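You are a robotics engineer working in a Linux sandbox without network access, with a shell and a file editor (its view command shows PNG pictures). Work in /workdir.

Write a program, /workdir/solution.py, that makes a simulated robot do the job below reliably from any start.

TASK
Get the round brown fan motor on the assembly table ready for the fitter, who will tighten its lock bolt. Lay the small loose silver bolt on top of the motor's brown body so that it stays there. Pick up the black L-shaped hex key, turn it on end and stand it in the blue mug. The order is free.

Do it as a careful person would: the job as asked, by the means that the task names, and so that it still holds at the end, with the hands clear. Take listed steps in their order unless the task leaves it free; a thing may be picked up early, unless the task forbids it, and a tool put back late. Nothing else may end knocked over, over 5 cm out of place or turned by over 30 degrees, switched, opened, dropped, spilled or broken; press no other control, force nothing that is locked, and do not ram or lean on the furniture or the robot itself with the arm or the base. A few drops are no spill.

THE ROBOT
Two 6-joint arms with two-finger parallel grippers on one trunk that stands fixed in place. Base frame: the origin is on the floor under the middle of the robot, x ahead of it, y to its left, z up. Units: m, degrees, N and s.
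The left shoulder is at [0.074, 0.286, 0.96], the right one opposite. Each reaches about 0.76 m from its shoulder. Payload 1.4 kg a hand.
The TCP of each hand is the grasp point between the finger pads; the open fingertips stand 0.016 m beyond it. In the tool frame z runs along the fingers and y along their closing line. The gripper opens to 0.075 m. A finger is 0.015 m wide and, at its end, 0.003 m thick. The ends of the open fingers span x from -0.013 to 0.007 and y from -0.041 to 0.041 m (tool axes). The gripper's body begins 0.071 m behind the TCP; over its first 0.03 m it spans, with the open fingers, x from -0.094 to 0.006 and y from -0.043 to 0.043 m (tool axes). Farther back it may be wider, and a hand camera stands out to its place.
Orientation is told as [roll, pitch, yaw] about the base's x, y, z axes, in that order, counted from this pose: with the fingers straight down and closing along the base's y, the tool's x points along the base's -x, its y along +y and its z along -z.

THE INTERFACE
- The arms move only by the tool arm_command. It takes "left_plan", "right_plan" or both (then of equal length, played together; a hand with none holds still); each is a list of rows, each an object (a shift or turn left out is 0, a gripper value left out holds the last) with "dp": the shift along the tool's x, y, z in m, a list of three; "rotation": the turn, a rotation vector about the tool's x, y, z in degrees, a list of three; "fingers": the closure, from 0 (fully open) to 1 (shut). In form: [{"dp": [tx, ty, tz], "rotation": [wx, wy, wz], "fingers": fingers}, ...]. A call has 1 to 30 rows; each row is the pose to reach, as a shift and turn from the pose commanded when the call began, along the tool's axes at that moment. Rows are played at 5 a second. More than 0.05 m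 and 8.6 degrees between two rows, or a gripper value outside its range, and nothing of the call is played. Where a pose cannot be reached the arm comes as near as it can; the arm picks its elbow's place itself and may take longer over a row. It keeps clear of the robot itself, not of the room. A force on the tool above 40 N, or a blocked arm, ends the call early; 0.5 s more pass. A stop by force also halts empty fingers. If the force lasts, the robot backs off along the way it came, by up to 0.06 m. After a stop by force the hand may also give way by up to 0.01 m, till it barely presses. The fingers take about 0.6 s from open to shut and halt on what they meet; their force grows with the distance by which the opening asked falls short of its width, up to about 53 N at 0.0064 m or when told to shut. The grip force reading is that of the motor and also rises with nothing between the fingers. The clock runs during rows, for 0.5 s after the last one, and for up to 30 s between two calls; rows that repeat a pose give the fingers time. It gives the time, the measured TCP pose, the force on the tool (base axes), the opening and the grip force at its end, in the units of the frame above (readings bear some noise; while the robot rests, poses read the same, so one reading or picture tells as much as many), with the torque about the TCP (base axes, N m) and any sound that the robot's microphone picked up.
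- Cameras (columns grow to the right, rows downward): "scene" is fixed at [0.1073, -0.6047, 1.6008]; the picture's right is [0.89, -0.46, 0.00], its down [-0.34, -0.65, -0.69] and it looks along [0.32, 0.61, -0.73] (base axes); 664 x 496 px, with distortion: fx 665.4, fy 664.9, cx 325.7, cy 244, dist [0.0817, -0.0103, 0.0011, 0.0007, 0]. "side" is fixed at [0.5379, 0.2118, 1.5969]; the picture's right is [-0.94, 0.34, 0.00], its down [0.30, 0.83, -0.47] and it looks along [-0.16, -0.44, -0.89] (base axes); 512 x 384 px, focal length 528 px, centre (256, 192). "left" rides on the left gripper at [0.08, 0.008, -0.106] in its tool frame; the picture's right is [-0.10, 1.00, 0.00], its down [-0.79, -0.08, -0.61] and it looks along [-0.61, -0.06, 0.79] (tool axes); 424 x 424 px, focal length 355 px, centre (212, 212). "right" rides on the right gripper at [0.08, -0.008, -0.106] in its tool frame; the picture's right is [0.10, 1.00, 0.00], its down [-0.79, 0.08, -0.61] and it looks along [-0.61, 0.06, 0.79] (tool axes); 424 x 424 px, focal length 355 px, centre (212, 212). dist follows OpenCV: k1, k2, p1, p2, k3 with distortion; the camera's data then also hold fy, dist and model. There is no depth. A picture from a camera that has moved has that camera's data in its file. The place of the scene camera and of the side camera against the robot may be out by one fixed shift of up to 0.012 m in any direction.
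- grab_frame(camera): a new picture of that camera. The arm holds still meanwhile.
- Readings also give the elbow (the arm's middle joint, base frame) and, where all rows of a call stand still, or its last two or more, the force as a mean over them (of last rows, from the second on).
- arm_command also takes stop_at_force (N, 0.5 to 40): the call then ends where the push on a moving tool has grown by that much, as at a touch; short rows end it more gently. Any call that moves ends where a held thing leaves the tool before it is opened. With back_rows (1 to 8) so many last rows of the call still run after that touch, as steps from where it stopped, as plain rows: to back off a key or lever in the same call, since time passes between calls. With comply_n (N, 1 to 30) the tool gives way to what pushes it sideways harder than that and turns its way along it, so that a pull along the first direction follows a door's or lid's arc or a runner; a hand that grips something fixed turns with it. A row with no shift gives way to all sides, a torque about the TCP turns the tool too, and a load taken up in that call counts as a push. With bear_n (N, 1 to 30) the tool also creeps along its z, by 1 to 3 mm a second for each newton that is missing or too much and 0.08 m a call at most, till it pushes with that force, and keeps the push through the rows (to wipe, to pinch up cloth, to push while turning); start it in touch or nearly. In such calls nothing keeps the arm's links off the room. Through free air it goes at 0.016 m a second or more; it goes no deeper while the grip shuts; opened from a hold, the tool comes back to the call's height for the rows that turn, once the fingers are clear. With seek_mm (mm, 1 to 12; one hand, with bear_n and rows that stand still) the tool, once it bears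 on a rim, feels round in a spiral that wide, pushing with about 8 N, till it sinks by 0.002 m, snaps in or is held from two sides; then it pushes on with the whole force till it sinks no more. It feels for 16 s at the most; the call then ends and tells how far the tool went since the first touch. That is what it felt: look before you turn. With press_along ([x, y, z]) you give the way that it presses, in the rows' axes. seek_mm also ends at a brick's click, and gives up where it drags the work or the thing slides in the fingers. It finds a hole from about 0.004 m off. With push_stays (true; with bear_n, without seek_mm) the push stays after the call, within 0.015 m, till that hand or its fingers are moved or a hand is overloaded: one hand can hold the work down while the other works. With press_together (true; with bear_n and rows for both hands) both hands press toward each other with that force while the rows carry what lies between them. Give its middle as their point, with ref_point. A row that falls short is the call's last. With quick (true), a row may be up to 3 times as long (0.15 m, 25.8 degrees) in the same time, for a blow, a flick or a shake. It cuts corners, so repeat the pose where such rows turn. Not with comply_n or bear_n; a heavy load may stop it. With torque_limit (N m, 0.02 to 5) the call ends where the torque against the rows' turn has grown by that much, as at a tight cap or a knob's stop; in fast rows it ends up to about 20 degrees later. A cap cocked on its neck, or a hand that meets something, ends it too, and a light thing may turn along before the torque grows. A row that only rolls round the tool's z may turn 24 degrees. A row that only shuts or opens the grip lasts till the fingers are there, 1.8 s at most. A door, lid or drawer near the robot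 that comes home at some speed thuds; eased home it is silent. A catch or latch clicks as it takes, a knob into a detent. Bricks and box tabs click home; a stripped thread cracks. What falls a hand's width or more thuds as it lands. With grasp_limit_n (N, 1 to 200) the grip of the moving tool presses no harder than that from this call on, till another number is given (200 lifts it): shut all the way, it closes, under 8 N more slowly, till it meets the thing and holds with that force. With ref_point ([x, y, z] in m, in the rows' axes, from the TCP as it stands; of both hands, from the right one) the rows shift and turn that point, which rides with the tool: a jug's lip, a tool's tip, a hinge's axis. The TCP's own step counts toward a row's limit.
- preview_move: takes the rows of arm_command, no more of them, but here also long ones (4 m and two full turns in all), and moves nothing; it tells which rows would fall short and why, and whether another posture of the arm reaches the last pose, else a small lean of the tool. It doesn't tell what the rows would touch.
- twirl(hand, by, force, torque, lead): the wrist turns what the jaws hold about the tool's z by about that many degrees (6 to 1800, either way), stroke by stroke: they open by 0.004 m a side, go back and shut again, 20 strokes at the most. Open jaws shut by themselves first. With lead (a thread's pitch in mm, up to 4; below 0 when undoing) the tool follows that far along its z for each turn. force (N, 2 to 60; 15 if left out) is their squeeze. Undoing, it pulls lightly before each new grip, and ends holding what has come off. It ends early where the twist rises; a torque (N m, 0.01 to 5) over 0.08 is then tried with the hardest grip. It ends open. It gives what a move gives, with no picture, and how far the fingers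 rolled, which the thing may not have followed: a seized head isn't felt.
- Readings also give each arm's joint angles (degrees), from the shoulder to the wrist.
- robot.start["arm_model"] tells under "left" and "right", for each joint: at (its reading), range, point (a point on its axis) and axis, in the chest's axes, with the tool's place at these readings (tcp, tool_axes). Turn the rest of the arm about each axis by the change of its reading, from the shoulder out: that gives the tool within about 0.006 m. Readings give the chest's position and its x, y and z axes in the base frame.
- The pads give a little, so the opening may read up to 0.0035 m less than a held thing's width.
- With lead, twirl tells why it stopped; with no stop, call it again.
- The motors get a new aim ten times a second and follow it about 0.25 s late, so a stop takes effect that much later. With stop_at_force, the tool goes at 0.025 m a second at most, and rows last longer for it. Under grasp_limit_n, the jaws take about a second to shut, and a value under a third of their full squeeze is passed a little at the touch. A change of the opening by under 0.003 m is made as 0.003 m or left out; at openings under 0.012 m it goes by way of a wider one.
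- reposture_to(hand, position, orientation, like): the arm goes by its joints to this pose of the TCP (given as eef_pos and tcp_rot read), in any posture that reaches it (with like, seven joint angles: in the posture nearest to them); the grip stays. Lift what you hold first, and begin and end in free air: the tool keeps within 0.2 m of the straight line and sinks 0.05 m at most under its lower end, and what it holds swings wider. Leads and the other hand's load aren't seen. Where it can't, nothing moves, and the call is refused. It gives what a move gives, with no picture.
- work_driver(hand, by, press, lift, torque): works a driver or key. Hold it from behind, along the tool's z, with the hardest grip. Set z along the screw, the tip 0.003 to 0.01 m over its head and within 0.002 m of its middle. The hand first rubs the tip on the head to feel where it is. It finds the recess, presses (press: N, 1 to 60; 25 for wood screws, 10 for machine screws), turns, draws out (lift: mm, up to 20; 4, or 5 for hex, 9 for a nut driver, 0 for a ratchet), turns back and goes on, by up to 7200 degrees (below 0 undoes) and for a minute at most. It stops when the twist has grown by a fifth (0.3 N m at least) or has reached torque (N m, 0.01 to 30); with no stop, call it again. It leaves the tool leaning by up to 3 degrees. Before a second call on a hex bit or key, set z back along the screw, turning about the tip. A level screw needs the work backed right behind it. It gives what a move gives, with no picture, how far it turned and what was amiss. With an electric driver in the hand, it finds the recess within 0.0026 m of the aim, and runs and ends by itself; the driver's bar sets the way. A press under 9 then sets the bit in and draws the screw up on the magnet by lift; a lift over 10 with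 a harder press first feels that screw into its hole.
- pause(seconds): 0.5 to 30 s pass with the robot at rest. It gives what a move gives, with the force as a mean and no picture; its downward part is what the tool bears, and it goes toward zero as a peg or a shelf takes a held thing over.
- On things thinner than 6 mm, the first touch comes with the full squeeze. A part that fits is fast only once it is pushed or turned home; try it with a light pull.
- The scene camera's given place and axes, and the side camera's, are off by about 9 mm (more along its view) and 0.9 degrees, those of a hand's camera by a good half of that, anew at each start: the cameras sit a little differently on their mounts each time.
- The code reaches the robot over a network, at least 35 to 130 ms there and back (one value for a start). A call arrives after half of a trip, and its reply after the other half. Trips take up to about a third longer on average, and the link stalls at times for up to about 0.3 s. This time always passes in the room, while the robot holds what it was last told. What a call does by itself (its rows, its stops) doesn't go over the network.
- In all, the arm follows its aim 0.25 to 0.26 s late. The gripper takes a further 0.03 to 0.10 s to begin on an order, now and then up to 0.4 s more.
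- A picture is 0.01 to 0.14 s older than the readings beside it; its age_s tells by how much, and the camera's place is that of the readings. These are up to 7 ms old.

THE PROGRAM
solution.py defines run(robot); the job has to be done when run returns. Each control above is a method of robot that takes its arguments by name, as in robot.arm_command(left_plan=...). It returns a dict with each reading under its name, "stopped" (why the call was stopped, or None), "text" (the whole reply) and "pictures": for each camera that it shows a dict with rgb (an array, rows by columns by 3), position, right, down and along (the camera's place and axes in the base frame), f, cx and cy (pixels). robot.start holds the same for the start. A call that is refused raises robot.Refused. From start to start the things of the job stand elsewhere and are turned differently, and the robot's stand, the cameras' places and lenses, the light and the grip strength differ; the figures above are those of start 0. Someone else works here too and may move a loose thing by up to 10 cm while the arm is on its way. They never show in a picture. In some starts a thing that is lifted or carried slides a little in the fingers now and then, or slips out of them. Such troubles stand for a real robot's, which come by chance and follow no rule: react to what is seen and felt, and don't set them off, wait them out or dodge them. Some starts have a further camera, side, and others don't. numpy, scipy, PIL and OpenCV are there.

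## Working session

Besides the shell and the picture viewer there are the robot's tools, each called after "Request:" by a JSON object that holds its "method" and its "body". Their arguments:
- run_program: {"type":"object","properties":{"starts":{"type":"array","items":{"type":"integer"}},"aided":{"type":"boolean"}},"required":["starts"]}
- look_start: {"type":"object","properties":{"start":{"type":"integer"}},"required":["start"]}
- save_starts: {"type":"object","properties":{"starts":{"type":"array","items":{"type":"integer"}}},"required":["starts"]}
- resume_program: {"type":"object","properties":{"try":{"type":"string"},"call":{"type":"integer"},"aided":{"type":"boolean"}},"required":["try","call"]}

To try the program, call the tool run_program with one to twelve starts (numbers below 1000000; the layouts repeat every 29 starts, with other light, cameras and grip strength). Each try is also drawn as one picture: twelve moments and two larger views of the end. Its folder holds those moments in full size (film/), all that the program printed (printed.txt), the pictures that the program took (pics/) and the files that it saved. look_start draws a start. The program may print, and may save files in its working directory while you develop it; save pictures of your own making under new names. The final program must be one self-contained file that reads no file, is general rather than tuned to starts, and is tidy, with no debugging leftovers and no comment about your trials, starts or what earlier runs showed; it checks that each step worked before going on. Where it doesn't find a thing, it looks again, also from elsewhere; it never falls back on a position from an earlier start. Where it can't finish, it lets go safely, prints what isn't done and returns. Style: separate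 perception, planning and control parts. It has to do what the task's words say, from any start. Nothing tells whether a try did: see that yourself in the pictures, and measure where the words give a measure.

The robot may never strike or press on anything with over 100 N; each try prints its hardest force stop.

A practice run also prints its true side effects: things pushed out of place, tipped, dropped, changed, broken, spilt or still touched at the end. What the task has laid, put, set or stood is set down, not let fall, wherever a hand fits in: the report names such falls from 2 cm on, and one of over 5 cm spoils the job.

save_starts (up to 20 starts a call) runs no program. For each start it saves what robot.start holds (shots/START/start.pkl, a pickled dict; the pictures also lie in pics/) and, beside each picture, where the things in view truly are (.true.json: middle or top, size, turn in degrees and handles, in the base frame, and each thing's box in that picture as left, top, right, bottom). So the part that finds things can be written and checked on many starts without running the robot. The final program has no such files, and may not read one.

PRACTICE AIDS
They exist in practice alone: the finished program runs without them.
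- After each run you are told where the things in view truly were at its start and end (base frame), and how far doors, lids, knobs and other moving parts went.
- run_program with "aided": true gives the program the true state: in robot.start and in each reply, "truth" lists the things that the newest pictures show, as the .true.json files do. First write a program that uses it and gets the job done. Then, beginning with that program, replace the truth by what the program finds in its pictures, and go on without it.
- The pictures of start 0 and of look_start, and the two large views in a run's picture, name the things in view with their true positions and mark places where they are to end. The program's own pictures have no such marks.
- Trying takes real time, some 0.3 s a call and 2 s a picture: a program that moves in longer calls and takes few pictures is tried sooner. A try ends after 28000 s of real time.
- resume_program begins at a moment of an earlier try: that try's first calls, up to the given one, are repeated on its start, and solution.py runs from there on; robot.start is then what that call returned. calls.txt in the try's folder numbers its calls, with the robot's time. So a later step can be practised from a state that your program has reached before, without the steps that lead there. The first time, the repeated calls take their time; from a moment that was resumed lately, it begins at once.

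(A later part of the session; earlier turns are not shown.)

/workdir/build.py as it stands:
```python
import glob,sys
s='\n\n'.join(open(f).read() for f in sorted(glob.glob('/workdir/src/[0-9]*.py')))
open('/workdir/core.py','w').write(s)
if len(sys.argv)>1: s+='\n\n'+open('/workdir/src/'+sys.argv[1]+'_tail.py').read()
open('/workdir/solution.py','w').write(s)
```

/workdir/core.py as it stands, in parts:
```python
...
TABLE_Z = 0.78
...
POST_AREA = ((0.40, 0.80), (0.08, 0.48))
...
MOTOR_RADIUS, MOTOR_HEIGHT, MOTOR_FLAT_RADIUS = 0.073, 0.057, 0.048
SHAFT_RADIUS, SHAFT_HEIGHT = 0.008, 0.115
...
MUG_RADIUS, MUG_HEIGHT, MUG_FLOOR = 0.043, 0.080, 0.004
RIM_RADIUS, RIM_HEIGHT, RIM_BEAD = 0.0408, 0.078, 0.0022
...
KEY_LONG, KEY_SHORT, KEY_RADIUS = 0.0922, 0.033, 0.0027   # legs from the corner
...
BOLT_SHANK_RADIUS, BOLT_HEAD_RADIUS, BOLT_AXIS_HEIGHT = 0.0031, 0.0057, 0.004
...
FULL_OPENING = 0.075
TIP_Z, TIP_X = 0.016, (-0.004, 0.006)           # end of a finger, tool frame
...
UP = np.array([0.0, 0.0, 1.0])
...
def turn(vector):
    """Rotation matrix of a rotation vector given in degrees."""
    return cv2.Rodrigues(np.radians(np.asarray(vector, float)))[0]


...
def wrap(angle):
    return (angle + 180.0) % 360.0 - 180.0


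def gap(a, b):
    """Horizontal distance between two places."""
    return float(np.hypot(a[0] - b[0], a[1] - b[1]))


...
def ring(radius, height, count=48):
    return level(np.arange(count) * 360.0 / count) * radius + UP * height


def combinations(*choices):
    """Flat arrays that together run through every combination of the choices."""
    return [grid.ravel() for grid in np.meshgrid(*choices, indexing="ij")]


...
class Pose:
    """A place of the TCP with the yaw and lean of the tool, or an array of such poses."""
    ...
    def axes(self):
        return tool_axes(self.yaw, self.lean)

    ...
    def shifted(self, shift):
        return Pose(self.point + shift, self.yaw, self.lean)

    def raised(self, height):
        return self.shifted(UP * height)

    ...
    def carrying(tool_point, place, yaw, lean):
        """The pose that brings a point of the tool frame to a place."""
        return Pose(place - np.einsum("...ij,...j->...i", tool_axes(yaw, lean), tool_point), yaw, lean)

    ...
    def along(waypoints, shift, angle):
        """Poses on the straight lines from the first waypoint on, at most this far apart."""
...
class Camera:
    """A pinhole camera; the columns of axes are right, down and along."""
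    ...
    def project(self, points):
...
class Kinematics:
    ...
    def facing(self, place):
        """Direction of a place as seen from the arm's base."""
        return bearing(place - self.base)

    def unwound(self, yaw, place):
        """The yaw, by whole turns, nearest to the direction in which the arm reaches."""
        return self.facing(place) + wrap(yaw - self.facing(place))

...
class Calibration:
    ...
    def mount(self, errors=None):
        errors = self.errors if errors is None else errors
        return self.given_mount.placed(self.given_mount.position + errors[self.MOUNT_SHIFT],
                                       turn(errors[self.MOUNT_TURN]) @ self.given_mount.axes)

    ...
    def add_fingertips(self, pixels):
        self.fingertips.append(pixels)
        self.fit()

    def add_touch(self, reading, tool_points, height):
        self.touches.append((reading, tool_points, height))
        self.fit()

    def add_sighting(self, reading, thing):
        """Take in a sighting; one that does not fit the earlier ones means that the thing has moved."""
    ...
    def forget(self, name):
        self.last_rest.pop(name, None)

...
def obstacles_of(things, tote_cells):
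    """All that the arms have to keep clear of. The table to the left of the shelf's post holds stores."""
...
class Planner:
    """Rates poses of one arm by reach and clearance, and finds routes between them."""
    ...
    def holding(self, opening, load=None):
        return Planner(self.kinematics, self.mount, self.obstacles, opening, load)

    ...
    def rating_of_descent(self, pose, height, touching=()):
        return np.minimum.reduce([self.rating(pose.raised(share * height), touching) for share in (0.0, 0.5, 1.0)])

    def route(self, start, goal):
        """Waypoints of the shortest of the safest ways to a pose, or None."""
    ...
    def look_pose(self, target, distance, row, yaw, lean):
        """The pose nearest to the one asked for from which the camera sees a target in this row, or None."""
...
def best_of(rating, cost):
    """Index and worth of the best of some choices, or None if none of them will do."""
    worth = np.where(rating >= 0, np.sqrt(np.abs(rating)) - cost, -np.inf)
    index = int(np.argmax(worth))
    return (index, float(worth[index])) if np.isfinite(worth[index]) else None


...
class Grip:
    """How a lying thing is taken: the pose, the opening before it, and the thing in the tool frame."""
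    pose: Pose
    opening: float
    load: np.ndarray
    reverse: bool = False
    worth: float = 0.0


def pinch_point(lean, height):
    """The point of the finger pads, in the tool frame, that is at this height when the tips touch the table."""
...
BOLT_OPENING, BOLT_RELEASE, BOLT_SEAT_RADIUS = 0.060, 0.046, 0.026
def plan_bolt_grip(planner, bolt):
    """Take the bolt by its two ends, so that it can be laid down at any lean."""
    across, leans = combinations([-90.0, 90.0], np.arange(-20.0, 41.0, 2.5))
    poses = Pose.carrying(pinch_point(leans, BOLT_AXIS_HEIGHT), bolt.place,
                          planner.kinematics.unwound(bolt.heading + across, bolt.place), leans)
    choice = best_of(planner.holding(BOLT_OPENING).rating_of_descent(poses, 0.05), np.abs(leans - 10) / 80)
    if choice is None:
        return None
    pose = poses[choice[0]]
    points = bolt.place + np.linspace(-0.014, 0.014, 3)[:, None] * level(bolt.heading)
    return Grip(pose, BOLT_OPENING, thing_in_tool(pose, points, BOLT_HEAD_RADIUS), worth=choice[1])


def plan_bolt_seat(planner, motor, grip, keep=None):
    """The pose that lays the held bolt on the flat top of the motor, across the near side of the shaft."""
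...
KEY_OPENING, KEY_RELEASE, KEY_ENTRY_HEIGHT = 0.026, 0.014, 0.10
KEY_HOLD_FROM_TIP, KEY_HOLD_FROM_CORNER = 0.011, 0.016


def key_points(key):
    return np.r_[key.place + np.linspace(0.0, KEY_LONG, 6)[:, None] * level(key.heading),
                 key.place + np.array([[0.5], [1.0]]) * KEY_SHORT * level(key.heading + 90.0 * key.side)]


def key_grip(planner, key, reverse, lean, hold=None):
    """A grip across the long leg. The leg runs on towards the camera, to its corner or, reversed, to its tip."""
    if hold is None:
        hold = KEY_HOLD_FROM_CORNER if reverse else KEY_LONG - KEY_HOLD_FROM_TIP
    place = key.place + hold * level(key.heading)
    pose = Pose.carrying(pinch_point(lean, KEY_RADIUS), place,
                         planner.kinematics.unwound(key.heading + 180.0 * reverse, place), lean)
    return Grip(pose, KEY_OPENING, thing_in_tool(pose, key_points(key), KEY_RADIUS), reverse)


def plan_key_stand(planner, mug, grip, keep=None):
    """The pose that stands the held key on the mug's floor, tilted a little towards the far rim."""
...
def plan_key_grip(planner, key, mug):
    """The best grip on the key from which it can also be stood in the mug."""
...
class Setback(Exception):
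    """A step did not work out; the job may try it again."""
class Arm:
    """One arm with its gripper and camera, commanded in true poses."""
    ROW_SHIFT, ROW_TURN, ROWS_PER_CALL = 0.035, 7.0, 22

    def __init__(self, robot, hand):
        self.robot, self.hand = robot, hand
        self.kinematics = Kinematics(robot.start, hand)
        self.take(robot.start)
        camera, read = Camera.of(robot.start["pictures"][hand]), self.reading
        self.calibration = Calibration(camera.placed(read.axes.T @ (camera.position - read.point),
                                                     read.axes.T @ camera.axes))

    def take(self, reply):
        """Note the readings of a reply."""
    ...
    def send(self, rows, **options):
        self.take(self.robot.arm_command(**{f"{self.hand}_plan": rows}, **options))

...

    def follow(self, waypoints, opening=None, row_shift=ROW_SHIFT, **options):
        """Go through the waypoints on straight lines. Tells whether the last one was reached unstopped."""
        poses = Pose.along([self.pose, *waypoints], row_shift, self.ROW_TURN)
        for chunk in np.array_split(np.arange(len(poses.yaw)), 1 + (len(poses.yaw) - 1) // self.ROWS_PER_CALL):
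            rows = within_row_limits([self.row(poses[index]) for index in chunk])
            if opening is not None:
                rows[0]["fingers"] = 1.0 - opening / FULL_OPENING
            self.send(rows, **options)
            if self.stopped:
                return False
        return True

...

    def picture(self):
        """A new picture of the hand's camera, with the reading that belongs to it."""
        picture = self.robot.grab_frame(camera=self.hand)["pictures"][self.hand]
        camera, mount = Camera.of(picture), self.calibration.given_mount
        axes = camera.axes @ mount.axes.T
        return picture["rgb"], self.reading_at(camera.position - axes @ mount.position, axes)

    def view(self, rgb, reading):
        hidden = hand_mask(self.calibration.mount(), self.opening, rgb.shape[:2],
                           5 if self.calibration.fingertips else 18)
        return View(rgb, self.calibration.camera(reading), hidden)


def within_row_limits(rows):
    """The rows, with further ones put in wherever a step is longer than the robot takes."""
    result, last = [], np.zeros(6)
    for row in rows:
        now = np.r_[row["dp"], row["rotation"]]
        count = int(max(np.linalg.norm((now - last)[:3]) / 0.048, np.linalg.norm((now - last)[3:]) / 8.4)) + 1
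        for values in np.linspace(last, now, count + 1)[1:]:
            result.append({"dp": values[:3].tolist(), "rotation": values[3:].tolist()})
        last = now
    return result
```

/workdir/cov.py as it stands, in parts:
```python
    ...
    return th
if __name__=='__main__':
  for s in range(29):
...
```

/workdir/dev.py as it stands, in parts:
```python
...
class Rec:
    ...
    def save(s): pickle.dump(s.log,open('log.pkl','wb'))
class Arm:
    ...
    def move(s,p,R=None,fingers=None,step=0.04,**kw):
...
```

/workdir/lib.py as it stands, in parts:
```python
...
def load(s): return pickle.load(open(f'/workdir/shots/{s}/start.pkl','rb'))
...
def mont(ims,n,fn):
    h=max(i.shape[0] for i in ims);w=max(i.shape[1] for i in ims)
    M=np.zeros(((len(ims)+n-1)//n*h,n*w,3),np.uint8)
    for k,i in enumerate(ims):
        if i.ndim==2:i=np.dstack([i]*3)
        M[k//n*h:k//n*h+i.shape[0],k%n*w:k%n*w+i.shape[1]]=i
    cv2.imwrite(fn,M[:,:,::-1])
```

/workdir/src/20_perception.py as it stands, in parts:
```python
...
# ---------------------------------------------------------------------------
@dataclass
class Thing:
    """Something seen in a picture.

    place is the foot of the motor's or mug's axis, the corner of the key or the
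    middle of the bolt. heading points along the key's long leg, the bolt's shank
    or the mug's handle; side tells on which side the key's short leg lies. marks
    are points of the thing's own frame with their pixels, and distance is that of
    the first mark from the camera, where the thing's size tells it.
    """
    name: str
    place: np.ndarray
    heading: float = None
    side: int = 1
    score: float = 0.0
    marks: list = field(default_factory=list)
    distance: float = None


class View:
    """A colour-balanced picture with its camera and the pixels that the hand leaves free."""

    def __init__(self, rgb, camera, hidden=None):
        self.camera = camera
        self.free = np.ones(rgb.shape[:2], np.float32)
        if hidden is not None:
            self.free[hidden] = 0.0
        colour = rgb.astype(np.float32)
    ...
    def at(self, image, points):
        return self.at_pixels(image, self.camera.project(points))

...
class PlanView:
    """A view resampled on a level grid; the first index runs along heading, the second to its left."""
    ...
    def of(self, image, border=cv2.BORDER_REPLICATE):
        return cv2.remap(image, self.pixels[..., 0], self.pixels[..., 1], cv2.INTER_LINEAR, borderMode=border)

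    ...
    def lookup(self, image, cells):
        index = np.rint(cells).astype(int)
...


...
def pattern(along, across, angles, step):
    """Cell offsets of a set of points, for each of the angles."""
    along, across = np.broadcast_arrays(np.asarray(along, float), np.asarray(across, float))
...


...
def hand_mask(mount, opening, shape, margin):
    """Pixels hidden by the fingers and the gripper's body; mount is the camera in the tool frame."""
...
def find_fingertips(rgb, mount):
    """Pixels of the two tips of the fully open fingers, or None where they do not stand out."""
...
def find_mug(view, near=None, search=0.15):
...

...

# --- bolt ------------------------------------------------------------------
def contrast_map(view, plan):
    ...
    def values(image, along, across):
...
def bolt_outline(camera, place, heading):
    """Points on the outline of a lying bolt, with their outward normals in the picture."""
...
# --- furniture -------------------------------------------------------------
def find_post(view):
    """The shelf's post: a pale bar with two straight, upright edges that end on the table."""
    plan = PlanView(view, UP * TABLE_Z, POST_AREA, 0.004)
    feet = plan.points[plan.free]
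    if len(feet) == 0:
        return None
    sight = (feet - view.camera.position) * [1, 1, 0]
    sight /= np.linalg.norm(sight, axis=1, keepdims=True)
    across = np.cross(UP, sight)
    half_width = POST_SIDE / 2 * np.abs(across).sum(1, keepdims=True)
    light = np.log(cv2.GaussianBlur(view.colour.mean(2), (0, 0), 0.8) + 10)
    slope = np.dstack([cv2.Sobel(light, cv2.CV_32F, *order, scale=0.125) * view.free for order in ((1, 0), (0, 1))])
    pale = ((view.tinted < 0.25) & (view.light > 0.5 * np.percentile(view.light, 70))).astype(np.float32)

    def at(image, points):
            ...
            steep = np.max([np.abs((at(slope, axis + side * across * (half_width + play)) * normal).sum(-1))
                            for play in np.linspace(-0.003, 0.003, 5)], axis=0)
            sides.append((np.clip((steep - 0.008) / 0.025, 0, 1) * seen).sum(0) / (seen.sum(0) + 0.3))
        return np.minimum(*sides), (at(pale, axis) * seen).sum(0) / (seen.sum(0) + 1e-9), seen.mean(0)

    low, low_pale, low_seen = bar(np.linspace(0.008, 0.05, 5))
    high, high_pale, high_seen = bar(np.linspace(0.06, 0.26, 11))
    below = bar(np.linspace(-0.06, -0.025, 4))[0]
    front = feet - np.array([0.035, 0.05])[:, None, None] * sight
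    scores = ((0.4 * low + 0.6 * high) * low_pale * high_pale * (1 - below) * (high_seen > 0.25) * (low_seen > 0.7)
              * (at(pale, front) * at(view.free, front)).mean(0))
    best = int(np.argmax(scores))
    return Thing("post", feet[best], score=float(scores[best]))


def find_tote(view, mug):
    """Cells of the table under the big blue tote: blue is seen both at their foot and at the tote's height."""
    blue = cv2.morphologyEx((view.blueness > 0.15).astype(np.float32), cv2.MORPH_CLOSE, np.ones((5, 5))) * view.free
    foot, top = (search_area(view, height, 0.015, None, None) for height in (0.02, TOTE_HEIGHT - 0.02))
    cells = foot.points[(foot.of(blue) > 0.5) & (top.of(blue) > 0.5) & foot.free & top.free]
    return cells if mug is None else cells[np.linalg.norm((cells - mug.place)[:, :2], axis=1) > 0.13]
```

```bash
cd /workdir && python3 - <<'EOF'
p='/workdir/src/20_perception.py'; s=open(p).read()
s=s.replace('''def find_post(view):
    """The shelf's post: a pale bar with two straight, upright edges that end on the table."""
    plan = PlanView(view, UP * TABLE_Z, POST_AREA, 0.004)
    feet = plan.points[plan.free]
    if len(feet) == 0:
        return None
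''','''def post_evidence(view, feet):
    """For each place, how much the view shows a pale bar with two upright edges standing there."""
''')
a=s.index('    front = feet - np.array'); b=s.index('def find_tote')
s=s[:a]+'''    return 0.6 * high * high_pale * np.minimum(high_seen / 0.3, 1) + 0.4 * low * low_pale * low_seen * (1 - below)


def find_post(views):
    """The shelf's post, where the evidence of all views meets."""
    feet = np.column_stack(combinations(*(np.arange(low, high, 0.004) for low, high in POST_AREA), [TABLE_Z]))
    scores = np.mean([post_evidence(view, feet) for view in views], axis=0)
    best = int(np.argmax(scores))
    return Thing("post", feet[best], score=float(scores[best])) if scores[best] > 0.3 else None


'''+s[b:]
s+='''

FINDERS = {"motor": find_motor, "mug": find_mug, "key": find_key, "bolt": find_bolt}


# --- results ---------------------------------------------------------------
def bolt_on_motor(view, motor):
    """How clearly a colourless bar of the bolt's length lies on the motor's flat top (0 to 1)."""
    plan = PlanView(view, motor.place + UP * (MOTOR_HEIGHT + BOLT_AXIS_HEIGHT), [(-0.07, 0.07)] * 2, 0.001)
    redness = plan.of(view.redness)
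    radius = np.hypot(plan.first[:, None], plan.second)
    paint = np.percentile(redness[radius < MOTOR_FLAT_RADIUS], 70)
    bare = np.clip((0.75 - redness / max(paint, 0.05)) / 0.3, 0, 1) * plan.free
    shaft = np.concatenate([ring(SHAFT_RADIUS + 0.002, height, 12) for height in (MOTOR_HEIGHT, SHAFT_HEIGHT)])
    hidden = np.zeros(view.free.shape, np.float32)
    cv2.fillConvexPoly(hidden, cv2.convexHull(np.rint(view.camera.project(motor.place + shaft)).astype(np.int32)), 1.0)
    bare = np.where(plan.of(hidden) > 0, 0.3, bare) * (radius < MOTOR_FLAT_RADIUS + 0.014)
    anchors = np.argwhere((bare > 0.2) & (radius < MOTOR_FLAT_RADIUS))
    if len(anchors) == 0:
        return 0.0
    bar = pattern(np.linspace(-0.016, 0.016, 17)[:, None], [-0.001, 0.001], np.arange(0.0, 180.0, 6.0), plan.step)
    return float(plan.lookup(bare, anchors[:, None, None] + bar).mean(2).max())


def key_in_mug(view, mug):
    """How clearly a thin dark line runs down from the rim into the mug (0 to 1)."""
    tops, feet = ring(RIM_RADIUS - 0.005, RIM_HEIGHT - 0.005, 120), np.r_[np.zeros((1, 3)), ring(0.02, 0.0, 8)]
    shares = np.linspace(0.0, 0.4, 9)[:, None, None, None]
    lines = mug.place + tops[:, None] + shares * (feet + UP * MUG_FLOOR - tops[:, None])
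    across = np.cross(lines[-1] - lines[0], lines[0] - view.camera.position)
    across /= np.linalg.norm(across, axis=-1, keepdims=True)
    light = np.log(cv2.GaussianBlur(view.colour[..., 0], (0, 0), 0.8) + 10)
    flanks = np.minimum(view.at(light, lines - 0.006 * across), view.at(light, lines + 0.006 * across))
    dark = np.clip((flanks - view.at(light, lines) - 0.15) / 0.4, 0, 1) * view.at(view.free, lines)
    return float(dark.mean(0).max())
'''
open(p,'w').write(s)

p='/workdir/src/50_control.py'; s=open(p).read()
a=s.index('    def follow(self'); b=s.index('    def picture(self)')
s=s[:a]+'''    def move(self, goal, opening=None, row_shift=ROW_SHIFT):
        """Go to a pose on a straight line."""
        poses = Pose.along([self.pose, goal], row_shift, self.ROW_TURN)
        count = len(poses.yaw)
        for chunk in np.array_split(np.arange(count), 1 + (count - 1) // self.ROWS_PER_CALL):
            rows = within_row_limits([self.row(poses[index]) for index in chunk])
            if opening is not None:
                rows[0]["fingers"] = 1.0 - opening / FULL_OPENING
            self.send(rows)
            if self.stopped:
                raise Setback(f"the {self.hand} arm was stopped: {self.stopped}")
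        self.check_load()

    def check_load(self):
        if self.grip is not None and self.opening < self.grip.least_width:
            raise Setback(f"the {self.hand} hand is empty")

    def settle(self, pose, tolerance):
        """Correct what the soft joints leave of a move."""
        for _ in range(3):
            if np.linalg.norm(self.pose.point - pose.point) > tolerance:
                self.move(pose)

    def lower_to(self, pose, heights):
        """Come down on a pose in stages, each of which also corrects the sideways error of the last.

        The joints' friction swallows about a centimetre when a move reverses, so none does.
        """
        for height in heights:
            self.move(pose.raised(height), row_shift=0.012)

    def feel_down(self):
        """Creep down until something bears the hand. Tells whether something did."""
        start = self.reading.point[2]
        self.send([{}] * self.FEELING_ROWS, bear_n=2, press_along=(-UP @ self.reading.axes).tolist())
        return start - self.reading.point[2] < self.FEELING_REACH

    def set_opening(self, opening):
        self.send([{"fingers": 1.0 - opening / FULL_OPENING}] * 2)

    def close_on(self, grip):
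        self.set_opening(0.0)
        if not grip.least_width < self.opening < grip.greatest_width:
            raise Setback(f"the {self.hand} hand closed to {self.opening:.4f} m")
        self.grip = grip

    def let_go(self, opening):
        self.grip = None
        self.set_opening(opening)

'''+s[b:]
s=s.replace('''ROWS_PER_CALL = 0.035, 7.0, 22
''','''ROWS_PER_CALL = 0.035, 7.0, 22
    FEELING_ROWS, FEELING_REACH = 10, 0.025
''')
s=s.replace('''        self.take(robot.start)
''','''        self.grip = None
        self.take(robot.start)
''',1)
open(p,'w').write(s)

p='/workdir/src/40_planning.py'; s=open(p).read()
s=s.replace('''    """How a lying thing is taken: the pose, the opening before it, and the thing in the tool frame."""
    pose: Pose
    opening: float
    load: np.ndarray
''','''    """How a lying thing is taken: the pose, the opening before and after, and its spheres in the tool frame."""
    pose: Pose
    opening: float
    least_width: float
    greatest_width: float
    load: np.ndarray
''')
s=s.replace("Grip(pose, BOLT_OPENING, thing_in_tool","Grip(pose, BOLT_OPENING, 0.028, 0.041, thing_in_tool")
s=s.replace("Grip(pose, KEY_OPENING, thing_in_tool","Grip(pose, KEY_OPENING, 0.0012, 0.009, thing_in_tool")
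s+='''

def plan_key_shift(planner, key, next_planner, mug, least_x):
    """A grip near the key's middle and a pose to lay it down in, where the next arm can take it well.

    Nothing is laid nearer to the table's edge than least_x.
    """
    wanted = [key_grip(next_planner, key, False, lean) for lean in (-8.0, -16.0, 0.0)]
    lean = next((grip.pose.lean for grip in wanted if plan_key_stand(next_planner, mug, grip)), None)
    if lean is None:
        return None
    hold = 0.4 * KEY_LONG
    xs, ys, headings = combinations(least_x + np.arange(0.0, 0.21, 0.03),
                                    key.place[1] + np.arange(-0.24, 0.25, 0.03), np.arange(-105.0, 106.0, 15.0))
    middles = np.column_stack([xs, ys, np.full(len(xs), key.place[2])])
    tips = middles + (KEY_LONG - hold) * level(headings)
    corners = middles - hold * level(headings)
    outline = np.stack([tips, middles, corners, corners + KEY_SHORT * level(headings + 90.0 * key.side)], 1)
    room = np.min([obstacle.distance(outline).min(1) for obstacle in planner.obstacles], axis=0)
    regrips = Pose.carrying(pinch_point(lean, KEY_RADIUS), tips - KEY_HOLD_FROM_TIP * level(headings),
                            headings, np.full(len(xs), lean))
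    rating = np.minimum.reduce([next_planner.holding(KEY_OPENING).rating_of_descent(regrips, 0.04),
                                (room - 0.02) / 0.03, (outline[..., 0].min(1) - least_x + 0.02) / 0.01])
    middles, headings, rating = (values[rating > 0] for values in (middles, headings, rating))
    best = None
    for reverse, first_lean in zip(*combinations([False, True], [0.0, 10.0, 20.0, 30.0])):
        grip = key_grip(planner, key, bool(reverse), first_lean, hold)
        first = planner.holding(KEY_OPENING).rating_of_descent(grip.pose, 0.04)
        if first < 0 or len(rating) == 0:
            continue
        swings = np.array([planner.kinematics.facing(middle) for middle in middles])
        poses = Pose.carrying(pinch_point(first_lean, KEY_RADIUS), middles,
                              swings + wrap(headings + 180.0 * reverse - swings), np.full(len(rating), first_lean))
        choice = best_of(np.minimum(np.minimum(rating, first), planner.holding(KEY_OPENING).rating_of_descent(poses, 0.04)),
                         np.linalg.norm(poses.point - grip.pose.point, axis=1) + abs(first_lean - 10) / 150
                         + np.abs(poses.yaw - grip.pose.yaw) / 900)
        if choice and (best is None or choice[1] > best[0].worth):
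            best = replace(grip, worth=choice[1]), poses[choice[0]]
    return best
'''
open(p,'w').write(s)
EOF
cat > src/55_tracking.py <<'EOF'
class Bench:
    """What is known about the things on the table, and the looks and moves that keep it up to date."""
    SIDES = {"left": 1, "right": -1}
    # Where each hand surveys the table from: TCP, yaw and lean.
    SURVEY = {"left": [((0.29, 0.24, 1.00), 5, 42), ((0.29, 0.20, 1.01), -10, 12),
                       ((0.31, 0.02, 1.00), 38, 42), ((0.31, 0.02, 1.01), -5, 15)],
              "right": [((0.29, -0.24, 1.01), -40, 22), ((0.29, -0.24, 1.01), 5, 15)]}
    # How each thing is looked at: height of the aim, distance of the camera, picture row and lean.
    FAR_LOOK = {"motor": (0.04, 0.30, 130, 20), "mug": (0.05, 0.27, 120, 20),
                "key": (0.0, 0.27, 120, 10), "bolt": (0.0, 0.25, 110, 10)}
    NEAR_LOOK = {"motor": (0.05, 0.22, 135, 30), "mug": (0.05, 0.22, 90, 30),
                 "key": (0.0, 0.20, 125, 5), "bolt": (0.0, 0.16, 110, 10)}

    def __init__(self, robot):
        self.robot = robot
        self.arms = {hand: Arm(robot, hand) for hand in self.SIDES}
        self.fixed_cameras = [name for name in ("scene", "side") if name in robot.start["pictures"]]
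        self.things, self.tote = {}, np.zeros((0, 3))
        self.survey_shots, self.last_shot = [], None

    # --- moving among the things ---
    def planner(self, arm):
        return Planner(arm.kinematics, arm.calibration.mount(), obstacles_of(self.things, self.tote),
                       arm.opening, arm.grip and arm.grip.load)

    def travel(self, arm, goal):
        waypoints = self.planner(arm).route(arm.pose, goal)
        if waypoints is None:
            raise Setback(f"no safe way for the {arm.hand} arm")
        for waypoint in waypoints:
            arm.move(waypoint)

    def park(self, arm):
        outward = 55.0 * self.SIDES[arm.hand]
        place = np.r_[(arm.kinematics.base + 0.27 * level(outward))[:2], TABLE_Z + 0.23]
        if gap(arm.pose.point, place) > 0.05:
            self.travel(arm, Pose(place, outward / 2, 12.0))

    def make_way_for(self, arm):
        for other in self.arms.values():
            if other is not arm:
                self.park(other)

    # --- looking ---
    def shoot(self, arm):
        rgb, reading = arm.picture()
        if arm.opening > FULL_OPENING - 0.001:
            tips = find_fingertips(rgb, arm.calibration.given_mount)
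            if tips is not None:
                arm.calibration.add_fingertips(tips)
        self.last_shot = Shot(arm, rgb, reading, arm.opening)
        return self.last_shot

    def survey(self):
        """First look at everything, from the fixed cameras and from well above the table."""
        self.note_best([View(self.robot.start["pictures"][name]["rgb"], Camera.of(self.robot.start["pictures"][name]))
                        for name in self.fixed_cameras])
        for arm in sorted(self.arms.values(), key=lambda arm: abs(arm.pose.point[1])):
            self.make_way_for(arm)
            for point, yaw, lean in self.SURVEY[arm.hand]:
                self.travel(arm, Pose(np.array(point), yaw, lean))
                shot = self.shoot(arm)
                self.survey_shots.append(shot)
                for name in ("motor", "mug", "key"):
                    thing = FINDERS[name](shot.view())
                    if thing and thing.score > SURE_SCORE[name]:
                        arm.calibration.add_sighting(shot.reading, thing)
        self.note_best([shot.view() for shot in self.survey_shots])
        self.map_furniture()

    def note_best(self, views):
        for name, finder in FINDERS.items():
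            seen = [thing for thing in map(finder, views) if thing and thing.score > SURE_SCORE[name]]
            if seen:
                self.things[name] = max(seen, key=lambda thing: thing.score)

    def map_furniture(self):
        """Place the post and the tote from the survey pictures, with the calibration as it now stands."""
        post = find_post([shot.view() for shot in self.survey_shots if shot.arm.hand == "left" and shot.level])
        if post:
            self.things["post"] = post
        self.tote = np.concatenate([find_tote(shot.view(), find_mug(shot.view()))
                                    for shot in self.survey_shots if shot.arm.hand == "right"])

    def glance(self, arm, name, near, search):
        """Find a thing near a place in a new picture of the hand's camera."""
        shot = self.shoot(arm)
        thing = FINDERS[name](shot.view(), near, search)
        if thing is None or thing.score < LEAST_SCORE[name]:
            return None
        arm.calibration.add_sighting(shot.reading, thing)
        self.things[name] = thing
        return self.reread(name)

    def reread(self, name):
        """Place a thing anew from the last picture, with the calibration as it now stands."""
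        thing = FINDERS[name](self.last_shot.view(), middle_of(self.things[name]), 0.08)
        if thing is not None and gap(thing.place, self.things[name].place) < 0.04:
            self.things[name] = thing
        return self.things[name]

    def look_at(self, arm, name, place, look, yaw=None, lean=None):
        height, distance, row, usual_lean = look[name]
        pose = self.planner(arm).look_pose(np.r_[place[:2], TABLE_Z + height], distance, row,
                                           arm.kinematics.facing(place) if yaw is None else yaw,
                                           usual_lean if lean is None else lean)
        if pose is None:
            return None
        self.travel(arm, pose)
        return self.glance(arm, name, place, 0.16)

    def guesses(self, arm, name):
        """Places where a thing may be: the last known, those that the fixed cameras show, then all over the table."""
        if name in self.things:
            yield middle_of(self.things[name])
        if arm.grip is None:
            self.park(arm)
        seen = []
        for camera in self.fixed_cameras:
            picture = self.robot.grab_frame(camera=camera)["pictures"][camera]
            seen.append(FINDERS[name](View(picture["rgb"], Camera.of(picture))))
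        for thing in sorted(filter(None, seen), key=lambda thing: -thing.score):
            yield middle_of(thing)
        places = np.column_stack(combinations([0.37, 0.50, 0.63], np.arange(-0.48, 0.35, 0.16), [TABLE_Z]))
        start = self.things[name].place if name in self.things else arm.kinematics.base
        yield from sorted(places, key=lambda place: gap(place, start))

    def locate(self, arm, name):
        """Find a thing with this arm's camera, wherever it now is."""
        self.make_way_for(arm)
        for place in self.guesses(arm, name):
            thing = self.look_at(arm, name, place, self.FAR_LOOK)
            if thing:
                return thing
        self.things.pop(name, None)
        raise Setback(f"the {name} was not found")

    def home_in(self, arm, name, plan):
        """Plan on a thing and look at it from near the planned pose, till the look confirms the plan."""
        for _ in range(4):
            before = self.things[name]
            pose = plan(before)
            thing = self.look_at(arm, name, middle_of(before), self.NEAR_LOOK, pose.yaw, min(max(pose.lean, 0), 35))
            if thing is None:
                self.locate(arm, name)
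            elif gap(middle_of(thing), middle_of(before)) < 0.02 and abs(arm.pose.yaw - plan(thing).yaw) < 65:
                return thing
        raise Setback(f"the {name} did not stay in sight")
EOF
cat > src/60_job.py <<'EOF'
# ---------------------------------------------------------------------------
# The job
# ---------------------------------------------------------------------------
FINGER_ENDS = np.array([[x, 0.0, TIP_Z] for x in TIP_X])
APPROACH = (0.035, 0.022, 0.012)
ATTEMPTS = 6


def required(plan, what):
    if plan is None:
        raise Setback(f"no way to {what}")
    return plan


def pick_up(bench, arm, name, plan):
    """Take a lying thing; plan gives the grip for the thing as last seen."""
    grip = plan(bench.home_in(arm, name, lambda thing: plan(thing).pose))
    for _ in range(3):
        arm.set_opening(grip.opening)
        bench.travel(arm, grip.pose.raised(APPROACH[0]))
        arm.lower_to(grip.pose, APPROACH[1:])
        if not arm.feel_down():
            arm.settle(grip.pose.raised(-0.002), 0.002)
            break
        if arm.pose.point[2] > grip.pose.point[2] + 0.009:
            raise Setback(f"the fingers met something above the {name}")
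        arm.calibration.add_touch(arm.reading, FINGER_ENDS, TABLE_Z)
        grip = grip_like(grip, bench.planner(arm), bench.reread(name))
        miss = np.abs((arm.pose.point - grip.pose.point) @ np.column_stack([level(grip.pose.yaw), level(grip.pose.yaw + 90)]))
        if miss[0] < 0.004 and miss[1] < 0.007:
            break
        arm.move(grip.pose.raised(APPROACH[0] + 0.01))
    slip = (grip.pose.point - arm.pose.point) @ grip.pose.axes * [1, 0, 1]
    arm.close_on(replace(grip, load=grip.load + np.r_[slip, 0.0]))
    arm.calibration.forget(name)
    arm.move(arm.pose.raised(0.06), row_shift=0.015)


def set_down(arm, pose, heights, release, tolerance):
    """Lower the held thing until it is borne, and let go only if that is at the expected height."""
    arm.lower_to(pose, heights)
    borne = arm.feel_down()
    arm.check_load()
    if not borne or not -tolerance[0] < arm.pose.point[2] - pose.point[2] < tolerance[1]:
        arm.move(pose.raised(heights[0] + 0.015))
        return False
    arm.let_go(release)
    return True


def choose_arm(bench, plan):
    """The arm for which a plan is worth most, with that plan; None for both if neither has one."""
    plans = [(arm, plan(bench.planner(arm))) for arm in bench.arms.values()]
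    return max(((arm, plan) for arm, plan in plans if plan), key=lambda pair: pair[1].worth, default=(None, None))


def nearest_arm(bench, name):
    if name not in bench.things:
        return bench.arms["left" if name in ("key", "mug") else "right"]
    return min(bench.arms.values(), key=lambda arm: gap(arm.kinematics.base, bench.things[name].place))


def make_known(bench, *names):
    for name in names:
        if name not in bench.things:
            bench.locate(nearest_arm(bench, name), name)


# --- the key ---------------------------------------------------------------
def shift_key(bench):
    """Lay the key anew where and how an arm can take it for the mug."""
    things = bench.things
    least_x = min(middle_of(things[name])[0] for name in ("key", "bolt", "motor", "mug") if name in things) + 0.02
    choices = [(arm, plan_key_shift(bench.planner(arm), things["key"], bench.planner(next_arm), things["mug"], least_x))
               for arm in bench.arms.values() for next_arm in bench.arms.values()]
    arm, (grip, rest) = required(max((choice for choice in choices if choice[1]), default=None,
                                     key=lambda choice: choice[1][0].worth), "take the key")
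    key = bench.locate(arm, "key")
    if gap(key.place, grip.thing.place) > 0.04:
        return
    pick_up(bench, arm, "key", lambda key: grip_like(grip, bench.planner(arm), key))
    bench.travel(arm, rest.raised(APPROACH[0]))
    required(set_down(arm, rest, APPROACH[1:], KEY_OPENING, (0.012, 0.015)) or None, "lay the key down")
    arm.move(arm.pose.raised(0.06), row_shift=0.015)
    arm.let_go(FULL_OPENING)
    things["key"] = replace(things["key"], place=rest.point + rest.axes @ grip.load[0, :3],
                            heading=rest.yaw + 180.0 * grip.reverse)


def stand_key(bench):
    def plan_grip(planner):
        return plan_key_grip(planner, bench.things["key"], bench.things["mug"])

    make_known(bench, "mug", "key")
    arm = None
    for _ in range(4):
        best_arm, grip = choose_arm(bench, plan_grip)
        if grip is None or grip.worth < LEAST_KEY_WORTH:
            if arm is None:
                arm = nearest_arm(bench, "key")
                bench.locate(arm, "key")
            else:
                shift_key(bench)
                arm = None
        elif best_arm is arm:
            break
        else:
            arm = best_arm
            bench.locate(arm, "mug")
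            bench.locate(arm, "key")
            bench.map_furniture()
    else:
        raise Setback("no good grip on the key")
    pick_up(bench, arm, "key", lambda key: required(plan_grip(bench.planner(arm)), "take the key"))

    def plan_stand(mug):
        return required(plan_key_stand(bench.planner(arm), mug, arm.grip), "reach into the mug")[0]

    for _ in range(3):
        pose = plan_stand(bench.home_in(arm, "mug", plan_stand))
        bench.travel(arm, pose.raised(KEY_ENTRY_HEIGHT + 0.01))
        if set_down(arm, pose, (KEY_ENTRY_HEIGHT, 0.086, 0.055, 0.028, 0.014), KEY_RELEASE, (0.012, 0.02)):
            arm.move(arm.pose.shifted(-0.05 * pose.axes[:, 2] + 0.015 * UP), row_shift=0.01)
            arm.let_go(FULL_OPENING)
            return arm
    raise Setback("the key did not reach the mug's floor")


# --- the bolt --------------------------------------------------------------
def lay_bolt(bench):
    def plan_grip(planner):
        grip = plan_bolt_grip(planner, bench.things["bolt"])
        seat = grip and plan_bolt_seat(planner, bench.things["motor"], grip)
        return seat and replace(grip, worth=grip.worth + seat[1])

    make_known(bench, "motor", "bolt")
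    arm = None
    for _ in range(3):
        best_arm = choose_arm(bench, plan_grip)[0] or nearest_arm(bench, "bolt")
        if best_arm is arm:
            break
        arm = best_arm
        bench.locate(arm, "motor")
        bench.locate(arm, "bolt")
        bench.map_furniture()
    pick_up(bench, arm, "bolt", lambda bolt: required(plan_grip(bench.planner(arm)), "take the bolt"))

    def plan_seat(motor):
        return required(plan_bolt_seat(bench.planner(arm), motor, arm.grip), "reach the motor's top")[0]

    for _ in range(3):
        pose = plan_seat(bench.home_in(arm, "motor", plan_seat))
        bench.travel(arm, pose.shifted(0.05 * UP - 0.015 * level(pose.yaw)))
        if set_down(arm, pose, APPROACH, BOLT_RELEASE, (0.009, 0.012)):
            arm.move(arm.pose.shifted(0.05 * UP - 0.015 * level(pose.yaw)), row_shift=0.01)
            arm.let_go(FULL_OPENING)
            return arm
    raise Setback("the bolt did not reach the motor's top")


# --- the whole -------------------------------------------------------------
def is_done(bench, arm, holder, evidence, least):
    """Look at the motor or the mug, from a second side if need be, and judge the result."""
    thing = bench.locate(arm, holder)
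    for swing in (0.0, 40.0, -40.0):
        seen = bench.look_at(arm, holder, thing.place, bench.CHECK_LOOK, arm.kinematics.facing(thing.place) + swing)
        if seen and evidence(bench.last_shot.view(), seen) > least:
            return True
    return False


def recover(bench, arm):
    """After a setback: lay down what the hand still holds, open it and lift it clear."""
    arm.let_go(max(arm.opening, 0.045))
    arm.move(arm.pose.raised(0.05), row_shift=0.015)
    arm.let_go(FULL_OPENING)


def run(robot):
    bench = Bench(robot)
    bench.survey()
    for step, holder, evidence, least in ((stand_key, "mug", key_in_mug, 0.6), (lay_bolt, "motor", bolt_on_motor, 0.7)):
        for _ in range(2):
            try:
                arm = step(bench)
                if is_done(bench, arm, holder, evidence, least):
                    break
            except Setback as setback:
                print(setback)
                for arm in bench.arms.values():
                    if arm.opening < 0.07:
                        recover(bench, arm)
    for arm in bench.arms.values():
        bench.park(arm)
EOF
python3 - <<'EOF'
p='/workdir/src/55_tracking.py'; s=open(p).read()
s='''@dataclass
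class Shot:
    """A picture of a hand's camera with the readings that belong to it."""
    arm: Arm
    rgb: np.ndarray
    reading: Reading
    opening: float

    @property
    def level(self):
        """Whether the camera looks out over the table rather than down on it."""
        return self.reading.axes[2, 2] > -0.85

    def view(self):
        calibration = self.arm.calibration
        hidden = hand_mask(calibration.mount(), self.opening, self.rgb.shape[:2], 5 if calibration.fingertips else 18)
        return View(self.rgb, calibration.camera(self.reading), hidden)


'''+s
s=s.replace('''(0.0, 0.16, 110, 10)}
''','''(0.0, 0.16, 110, 10)}
    CHECK_LOOK = {"motor": (0.05, 0.24, 130, 10), "mug": (0.06, 0.21, 110, 10)}
''')
open(p,'w').write(s)
p='/workdir/src/50_control.py'; s=open(p).read()
a=s.index('    def view(self, rgb'); b=s.index('def within_row_limits')
s=s[:a].rstrip()+'\n\n\n'+s[b:]
open(p,'w').write(s)
p='/workdir/src/20_perception.py'; s=open(p).read()
s=s.replace('''"bolt": find_bolt}
''','''"bolt": find_bolt}
LEAST_SCORE = {"motor": 0.35, "mug": 0.35, "key": 0.7, "bolt": 0.4}      # where the thing is expected
SURE_SCORE = {"motor": 0.55, "mug": 0.5, "key": 0.8, "bolt": 0.6}        # anywhere on the table
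''')
s=s.replace('''class View:''','''def middle_of(thing):
    return thing.place + KEY_LONG / 2 * level(thing.heading) if thing.name == "key" else thing.place


class View:''')
open(p,'w').write(s)
p='/workdir/src/40_planning.py'; s=open(p).read()
s=s.replace('''    load: np.ndarray
    reverse''','''    load: np.ndarray
    thing: Thing
    reverse''')
s=s.replace("BOLT_HEAD_RADIUS), worth=choice[1])","BOLT_HEAD_RADIUS), bolt, worth=choice[1])")
s=s.replace("key_points(key), KEY_RADIUS), reverse)","key_points(key), KEY_RADIUS), key, reverse)")
s=s.replace('''# --- bolt ---''','''def grip_like(grip, planner, thing):
    """The same grip on the thing as it is now seen."""
    swing = wrap(thing.heading - grip.thing.heading)
    if thing.name == "bolt":
        swing = wrap(2 * swing) / 2
    point = thing.place + turn(UP * swing) @ (grip.pose.point - grip.thing.place)
    return replace(grip, pose=Pose(point, planner.kinematics.unwound(grip.pose.yaw + swing, point), grip.pose.lean),
                   thing=thing)


# --- bolt ---''',1)
s=s.replace("KEY_HOLD_FROM_TIP, KEY_HOLD_FROM_CORNER = 0.011, 0.016\n","KEY_HOLD_FROM_TIP, KEY_HOLD_FROM_CORNER = 0.011, 0.016\nLEAST_KEY_WORTH = 0.3\n")
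open(p,'w').write(s)
EOF
cat > src/dev_tail.py <<'EOF'
import sys, time, pickle; sys.path.insert(0,'/workdir')
import dev
_run=run; _T={}; _R=[None]; _shots=[]
def _true(T):
    for t in T or []:
        if 'centre' not in t: continue
        n=t['name']; c=np.array(t['centre']); y=t['yaw']
        if n=='fan motor': _T['motor']=(c*[1,1,0]+UP*.78,None,t)
        if n=='enamel mug': _T['mug']=((c-0.016*level(y))*[1,1,0]+UP*.78,y,t)
        if n=='hex key': _T['key']=(c+.0447*level(y)-.0152*level(y+90),y+180,t)
        if n=='mounting bolt': _T['bolt']=(c,y,t)
_f=open('trace.txt','w')
def _p(*a): print(len(_R[0].log)-1,*a,file=_f,flush=True)
def _ps(p): return f'({p.point[0]:.3f} {p.point[1]:.3f} {p.point[2]:.3f} y{p.yaw:.0f} l{p.lean:.0f})'
def _ts(t):
    if t is None: return 'None'
    s=f'{t.place.round(3)} h{t.heading or 0:.0f} s{t.score:.2f}'
    if t.name in _T: s+=f' err{((t.place-_T[t.name][0])*1e3).round(0)}'
    return s
def _wrap(o,n,f):
    g=getattr(o,n) if not isinstance(o,dict) else o[n]
    def w(*a,**k):
        r=g(*a,**k); _true(_R[0].log[-1][2].get('truth')); f(r,*a,**k); return r
    if isinstance(o,dict): o[n]=w
    else: setattr(o,n,w)
def _gl(r,b,arm,name,near,search):
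    _p('glance',arm.hand,name,_ts(r),_ps(arm.pose),f'mis{arm.calibration.misfit:.0f} n{len(arm.calibration.rests)} t{len(arm.calibration.fingertips)}')
    _keep(b.last_shot,name,r,near)
def _keep(s,name,r,near=None):
    c=s.arm.calibration; cam=c.camera(s.reading); m=c.mount()
    _shots.append(dict(i=len(_R[0].log)-1,name=name,rgb=s.rgb,cam=(cam.position,cam.axes,cam.focal,cam.centre),mount=(m.position,m.axes,m.focal,m.centre),opening=s.opening,near=near,found=r and (r.place,r.heading,r.score),hand=s.arm.hand,truth={k:v[:2] for k,v in _T.items()}))
_wrap(Bench,'glance',_gl)
def _sv(r,b):
    _p('survey',*[f'\n     {n} {_ts(t)}' for n,t in b.things.items()],'tote',len(b.tote),b.tote[:,1].max() if len(b.tote) else '')
    for s in b.survey_shots: _keep(s,'survey',None)
_wrap(Bench,'survey',_sv)
_wrap(Bench,'map_furniture',lambda r,b:_p('post',_ts(b.things.get('post'))))
_wrap(Bench,'travel',lambda r,b,arm,g:np.linalg.norm(arm.pose.point-g.point)>.02 and _p('TRAVEL MISS',arm.hand,_ps(g),_ps(arm.pose)))
_last=[None]
_wrap(Arm,'lower_to',lambda r,arm,p,h:(_last.__setitem__(0,p),_p('lower',_ps(p),'miss',((arm.pose.point-p.point)*1e3).round(1))))
def _fd(r,arm):
    _p('feel',r,'miss',((arm.pose.point-_last[0].point)*1e3).round(1),'F',arm.force,'w',arm.opening)
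    if EXTRA: rgb,rd=arm.picture(); _keep(Shot(arm,rgb,rd,arm.opening),'feel',None)
_wrap(Arm,'feel_down',_fd)
def _co(r,arm,g):
    _p('closed',arm.opening,'rev',g.reverse,'worth',round(g.worth,2),'miss',((arm.pose.point-g.pose.point)@g.pose.axes*1e3).round(1))
_wrap(Arm,'close_on',_co)
for _n in('key_in_mug','bolt_on_motor'): _wrap(globals(),_n,lambda r,v,t,_n=_n:(_p(_n,round(r,2),_T.get(_n[:_n.index('_')],[0,0,''])[2]),_shots[-1].update(name=_n,evidence=r)))
_wrap(globals(),'shift_key',lambda r,b:_p('shifted key'))
def _init(s,*a): Exception.__init__(s,*a); _p('SETBACK',*a)
Setback.__init__=_init
EXTRA=True
def run(robot):
    _R[0]=dev.Rec(robot); _true(robot.start.get('truth')); t0=time.process_time()
    try: _run(_R[0])
    finally:
        _p('cpu',round(time.process_time()-t0)); pickle.dump(_shots,open('shots.pkl','wb'))
        for n,k,o in _R[0].log[1:]:
            if k.get('camera') in('left','right'): o['pictures']={}
        _R[0].save()
EOF
cat > sv.py <<'EOF'
"sv.py ncols scale filter runs... : montage of kept shots with found marks"
import sys,pickle,lib,cv2,re
from core import *
def shots(run): return pickle.load(open(f'/workdir/runs/{run}/shots.pkl','rb'))
def view(d): return View(d['rgb'],Camera(*d['cam']),hand_mask(Camera(*d['mount']),d['opening'],(424,424),5))
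def draw(im,cam,name,place,h):
    if name=='bolt': P=bolt_outline(cam,place,h)[0]
    elif name=='key': P=place+np.linspace(0,KEY_LONG,8)[:,None]*level(h)
    elif name in('motor','bolt_on_motor'): P=np.r_[ring(.0718,.032,24),ring(.008,.115,8)]+place
    else: P=np.r_[ring(RIM_RADIUS,RIM_HEIGHT,24),ring(.039,.002,12)]+place
    for u in cam.project(P): cv2.circle(im,tuple(np.rint(u).astype(int)),1,(255,0,0) if name in('key','bolt') else (0,255,0),-1)
if __name__=='__main__':
    ims=[]; sc=float(sys.argv[2])
    for run in sys.argv[4:]:
        for d in shots(run):
            if not re.search(sys.argv[3],d['name']+str(d['i'])): continue
            im=d['rgb'].copy()
            if d['found']: draw(im,Camera(*d['cam']),d['name'],*d['found'][:2])
            im=cv2.resize(im,None,fx=sc,fy=sc,interpolation=cv2.INTER_AREA)
            cv2.putText(im,f"{run.split('start')[1]}:{d['i']} {d['name'][:6]} {d.get('evidence',d['found'][2] if d['found'] else 0):.2f}",(3,14),0,.5,(255,255,0),1); ims.append(im)
    lib.mont(ims,int(sys.argv[1]),'/workdir/view/a.png')
EOF
python3 build.py dev && python3 -c "import core"
```

```text
(no output)
```

Request:
{"method": "run_program", "body": {"starts": [1], "aided": true}}

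```text
start 1: the program ran to its end; ended at 169 s after 99 calls; force stops 0; side effects: none; picture: runs/008_start1/film.png
truly, at the start (base frame, m): mounting bolt middle [0.343, -0.21, 0.784], turned -118.0 degrees; fan motor middle [0.515, -0.2, 0.837], turned 46.0 degrees; hex key middle [0.379, 0.044, 0.782], turned -85.0 degrees; mug top [0.568, -0.011, 0.784], turned 159.0 degrees; enamel mug middle [0.554, -0.006, 0.82], turned 159.0 degrees
truly, at the end (base frame, m): mounting bolt middle [0.496, -0.206, 0.839], turned -77.0 degrees; fan motor middle [0.515, -0.2, 0.837], turned 46.0 degrees; hex key middle [0.379, 0.044, 0.782], turned -85.0 degrees; mug top [0.568, -0.011, 0.784], turned 159.0 degrees; bale of parts middle [0.466, 0.567, 0.871], turned -93.0 degrees; parts tote middle [0.437, -0.82, 0.85], turned -91.0 degrees
no good grip on the key
no good grip on the key
```

```bash
cd /workdir && cat runs/008_start1/trace.txt | cut -c1-220; python3 sv.py 7 0.66 . 008_start1
```

```text
14 post [0.512 0.252 0.78 ] h0 s0.82
14 survey 
     motor [ 0.51  -0.197  0.78 ] h0 s0.96 err[-5.  3.  0.] 
     mug [ 0.528 -0.025  0.782] h0 s0.64 err[-41. -13.   2.] 
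     key [ 0.337 -0.014  0.783] h95 s1.00 err[-31. -13.   1.] 
     bolt [ 0.34  -0.205  0.784] h-104 s0.93 err[-3.  5.  0.] 
     post [0.512 0.252 0.78 ] h0 s0.82 tote 24 -0.5599999999999999
16 glance right mug [ 0.563 -0.004  0.782] h0 s0.60 err[-6.  8.  2.] (0.465 -0.065 0.955 y30 l20) mis6 n2 t3
18 glance right key [0.361 0.012 0.783] h95 s1.00 err[-6. 14.  1.] (0.297 -0.015 0.919 y51 l9) mis7 n3 t4
18 post [0.512 0.252 0.78 ] h0 s0.82
23 glance left mug [ 0.539 -0.015  0.781] h0 s0.54 err[-30.  -3.   1.] (0.491 0.051 0.936 y-30 l23) mis16 n2 t3
25 glance left key [ 0.34  -0.005  0.783] h95 s1.00 err[-27.  -3.   1.] (0.321 0.098 0.914 y-39 l9) mis18 n2 t4
25 post [0.516 0.26  0.78 ] h0 s0.84
30 glance right mug [ 0.563 -0.002  0.781] h0 s0.64 err[-6. 10.  1.] (0.471 -0.058 0.963 y30 l21) mis7 n3 t5
32 glance right key [0.36  0.014 0.783] h95 s1.00 err[-8. 16.  1.] (0.301 -0.005 0.917 y52 l9) mis7 n3 t6
32 post [0.516 0.26  0.78 ] h0 s0.84
37 glance left mug [ 0.537 -0.015  0.781] h0 s0.56 err[-32.  -4.   1.] (0.489 0.051 0.939 y-31 l24) mis19 n2 t4
39 glance left key [ 0.34  -0.005  0.783] h95 s1.00 err[-27.  -3.   1.] (0.320 0.100 0.912 y-39 l9) mis20 n2 t5
39 post [0.524 0.264 0.78 ] h0 s0.85
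39 SETBACK no good grip on the key
44 glance right mug [0.563 0.001 0.781] h0 s0.61 err[-6. 12.  1.] (0.472 -0.061 0.964 y30 l21) mis8 n3 t7
46 glance right key [0.359 0.015 0.783] h94 s1.00 err[-9. 17.  1.] (0.301 -0.005 0.917 y51 l9) mis8 n3 t8
46 post [0.524 0.264 0.78 ] h0 s0.85
51 glance left mug [ 0.538 -0.017  0.782] h0 s0.55 err[-31.  -5.   2.] (0.489 0.050 0.938 y-31 l25) mis23 n2 t5
53 glance left key [ 0.341 -0.006  0.783] h95 s1.00 err[-27.  -4.   1.] (0.319 0.101 0.911 y-39 l9) mis24 n2 t5
53 post [0.52 0.26 0.78] h0 s0.87
57 glance right mug [0.563 0.002 0.781] h0 s0.63 err[-6. 13.  1.] (0.471 -0.060 0.965 y30 l20) mis8 n3 t9
59 glance right key [0.358 0.016 0.783] h94 s1.00 err[-10.  18.   1.] (0.302 -0.004 0.918 y52 l9) mis9 n3 t10
59 post [0.52 0.26 0.78] h0 s0.87
64 glance left mug [ 0.538 -0.016  0.781] h0 s0.53 err[-31.  -4.   1.] (0.489 0.052 0.939 y-32 l24) mis25 n2 t5
66 glance left key [ 0.341 -0.005  0.783] h95 s1.00 err[-27.  -3.   1.] (0.318 0.101 0.911 y-39 l9) mis27 n2 t6
66 post [0.524 0.26  0.78 ] h0 s0.86
66 SETBACK no good grip on the key
71 glance right motor [ 0.516 -0.191  0.774] h0 s0.96 err[ 1.  9. -6.] (0.404 -0.225 0.970 y13 l19) mis15 n3 t10
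73 glance right bolt [ 0.341 -0.199  0.784] h-124 s0.95 err[-2. 11.  0.] (0.307 -0.220 0.909 y18 l10) mis15 n4 t11
73 post [0.524 0.26  0.78 ] h0 s0.86
75 glance right bolt [ 0.337 -0.201  0.784] h-120 s1.00 err[-6.  9.  0.] (0.342 -0.201 0.834 y-33 l10) mis17 n4 t12
79 lower (0.336 -0.201 0.797 y-30 l10) miss [-0.1  0.8 12.3]
80 feel True miss [-1.5  0.6 -5. ] F [ 0.3 -0.6  1.6] w 0.0599
82 closed 0.0347 rev False worth 2.0 miss [3.4 1.3 1.8]
85 glance right motor [ 0.514 -0.199  0.775] h0 s0.63 err[-1.  1. -5.] (0.456 -0.207 0.915 y13 l31) mis32 n4 t12
89 lower (0.481 -0.206 0.845 y13 l30) miss [ 0.5  0.1 11.1]
90 feel True miss [5.3 0.8 1.6] F [-1.3  0.8  3.7] w 0.0347
96 glance right motor [ 0.514 -0.2    0.776] h0 s0.97 err[-1.  0. -4.] (0.414 -0.224 0.970 y12 l20) mis35 n4 t12
98 glance right motor [ 0.512 -0.2    0.773] h0 s0.73 err[-3.  0. -7.] (0.471 -0.213 0.954 y13 l11) mis43 n4 t12
98 bolt_on_motor 1.0 {'name': 'mounting bolt', 'centre': [0.496, -0.206, 0.839], 'size': [0.036, 0.012, 0.011], 'yaw': -77.0, 'tilt': 5, 'foot_top_z': [0.832, 0.846]}
99 cpu 30
```

```bash
cd /workdir && python3 sv.py 5 1 '^(survey|mug16|mug23|feel|motor85|bolt_on)' 008_start1
```

```text
(no output)
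```

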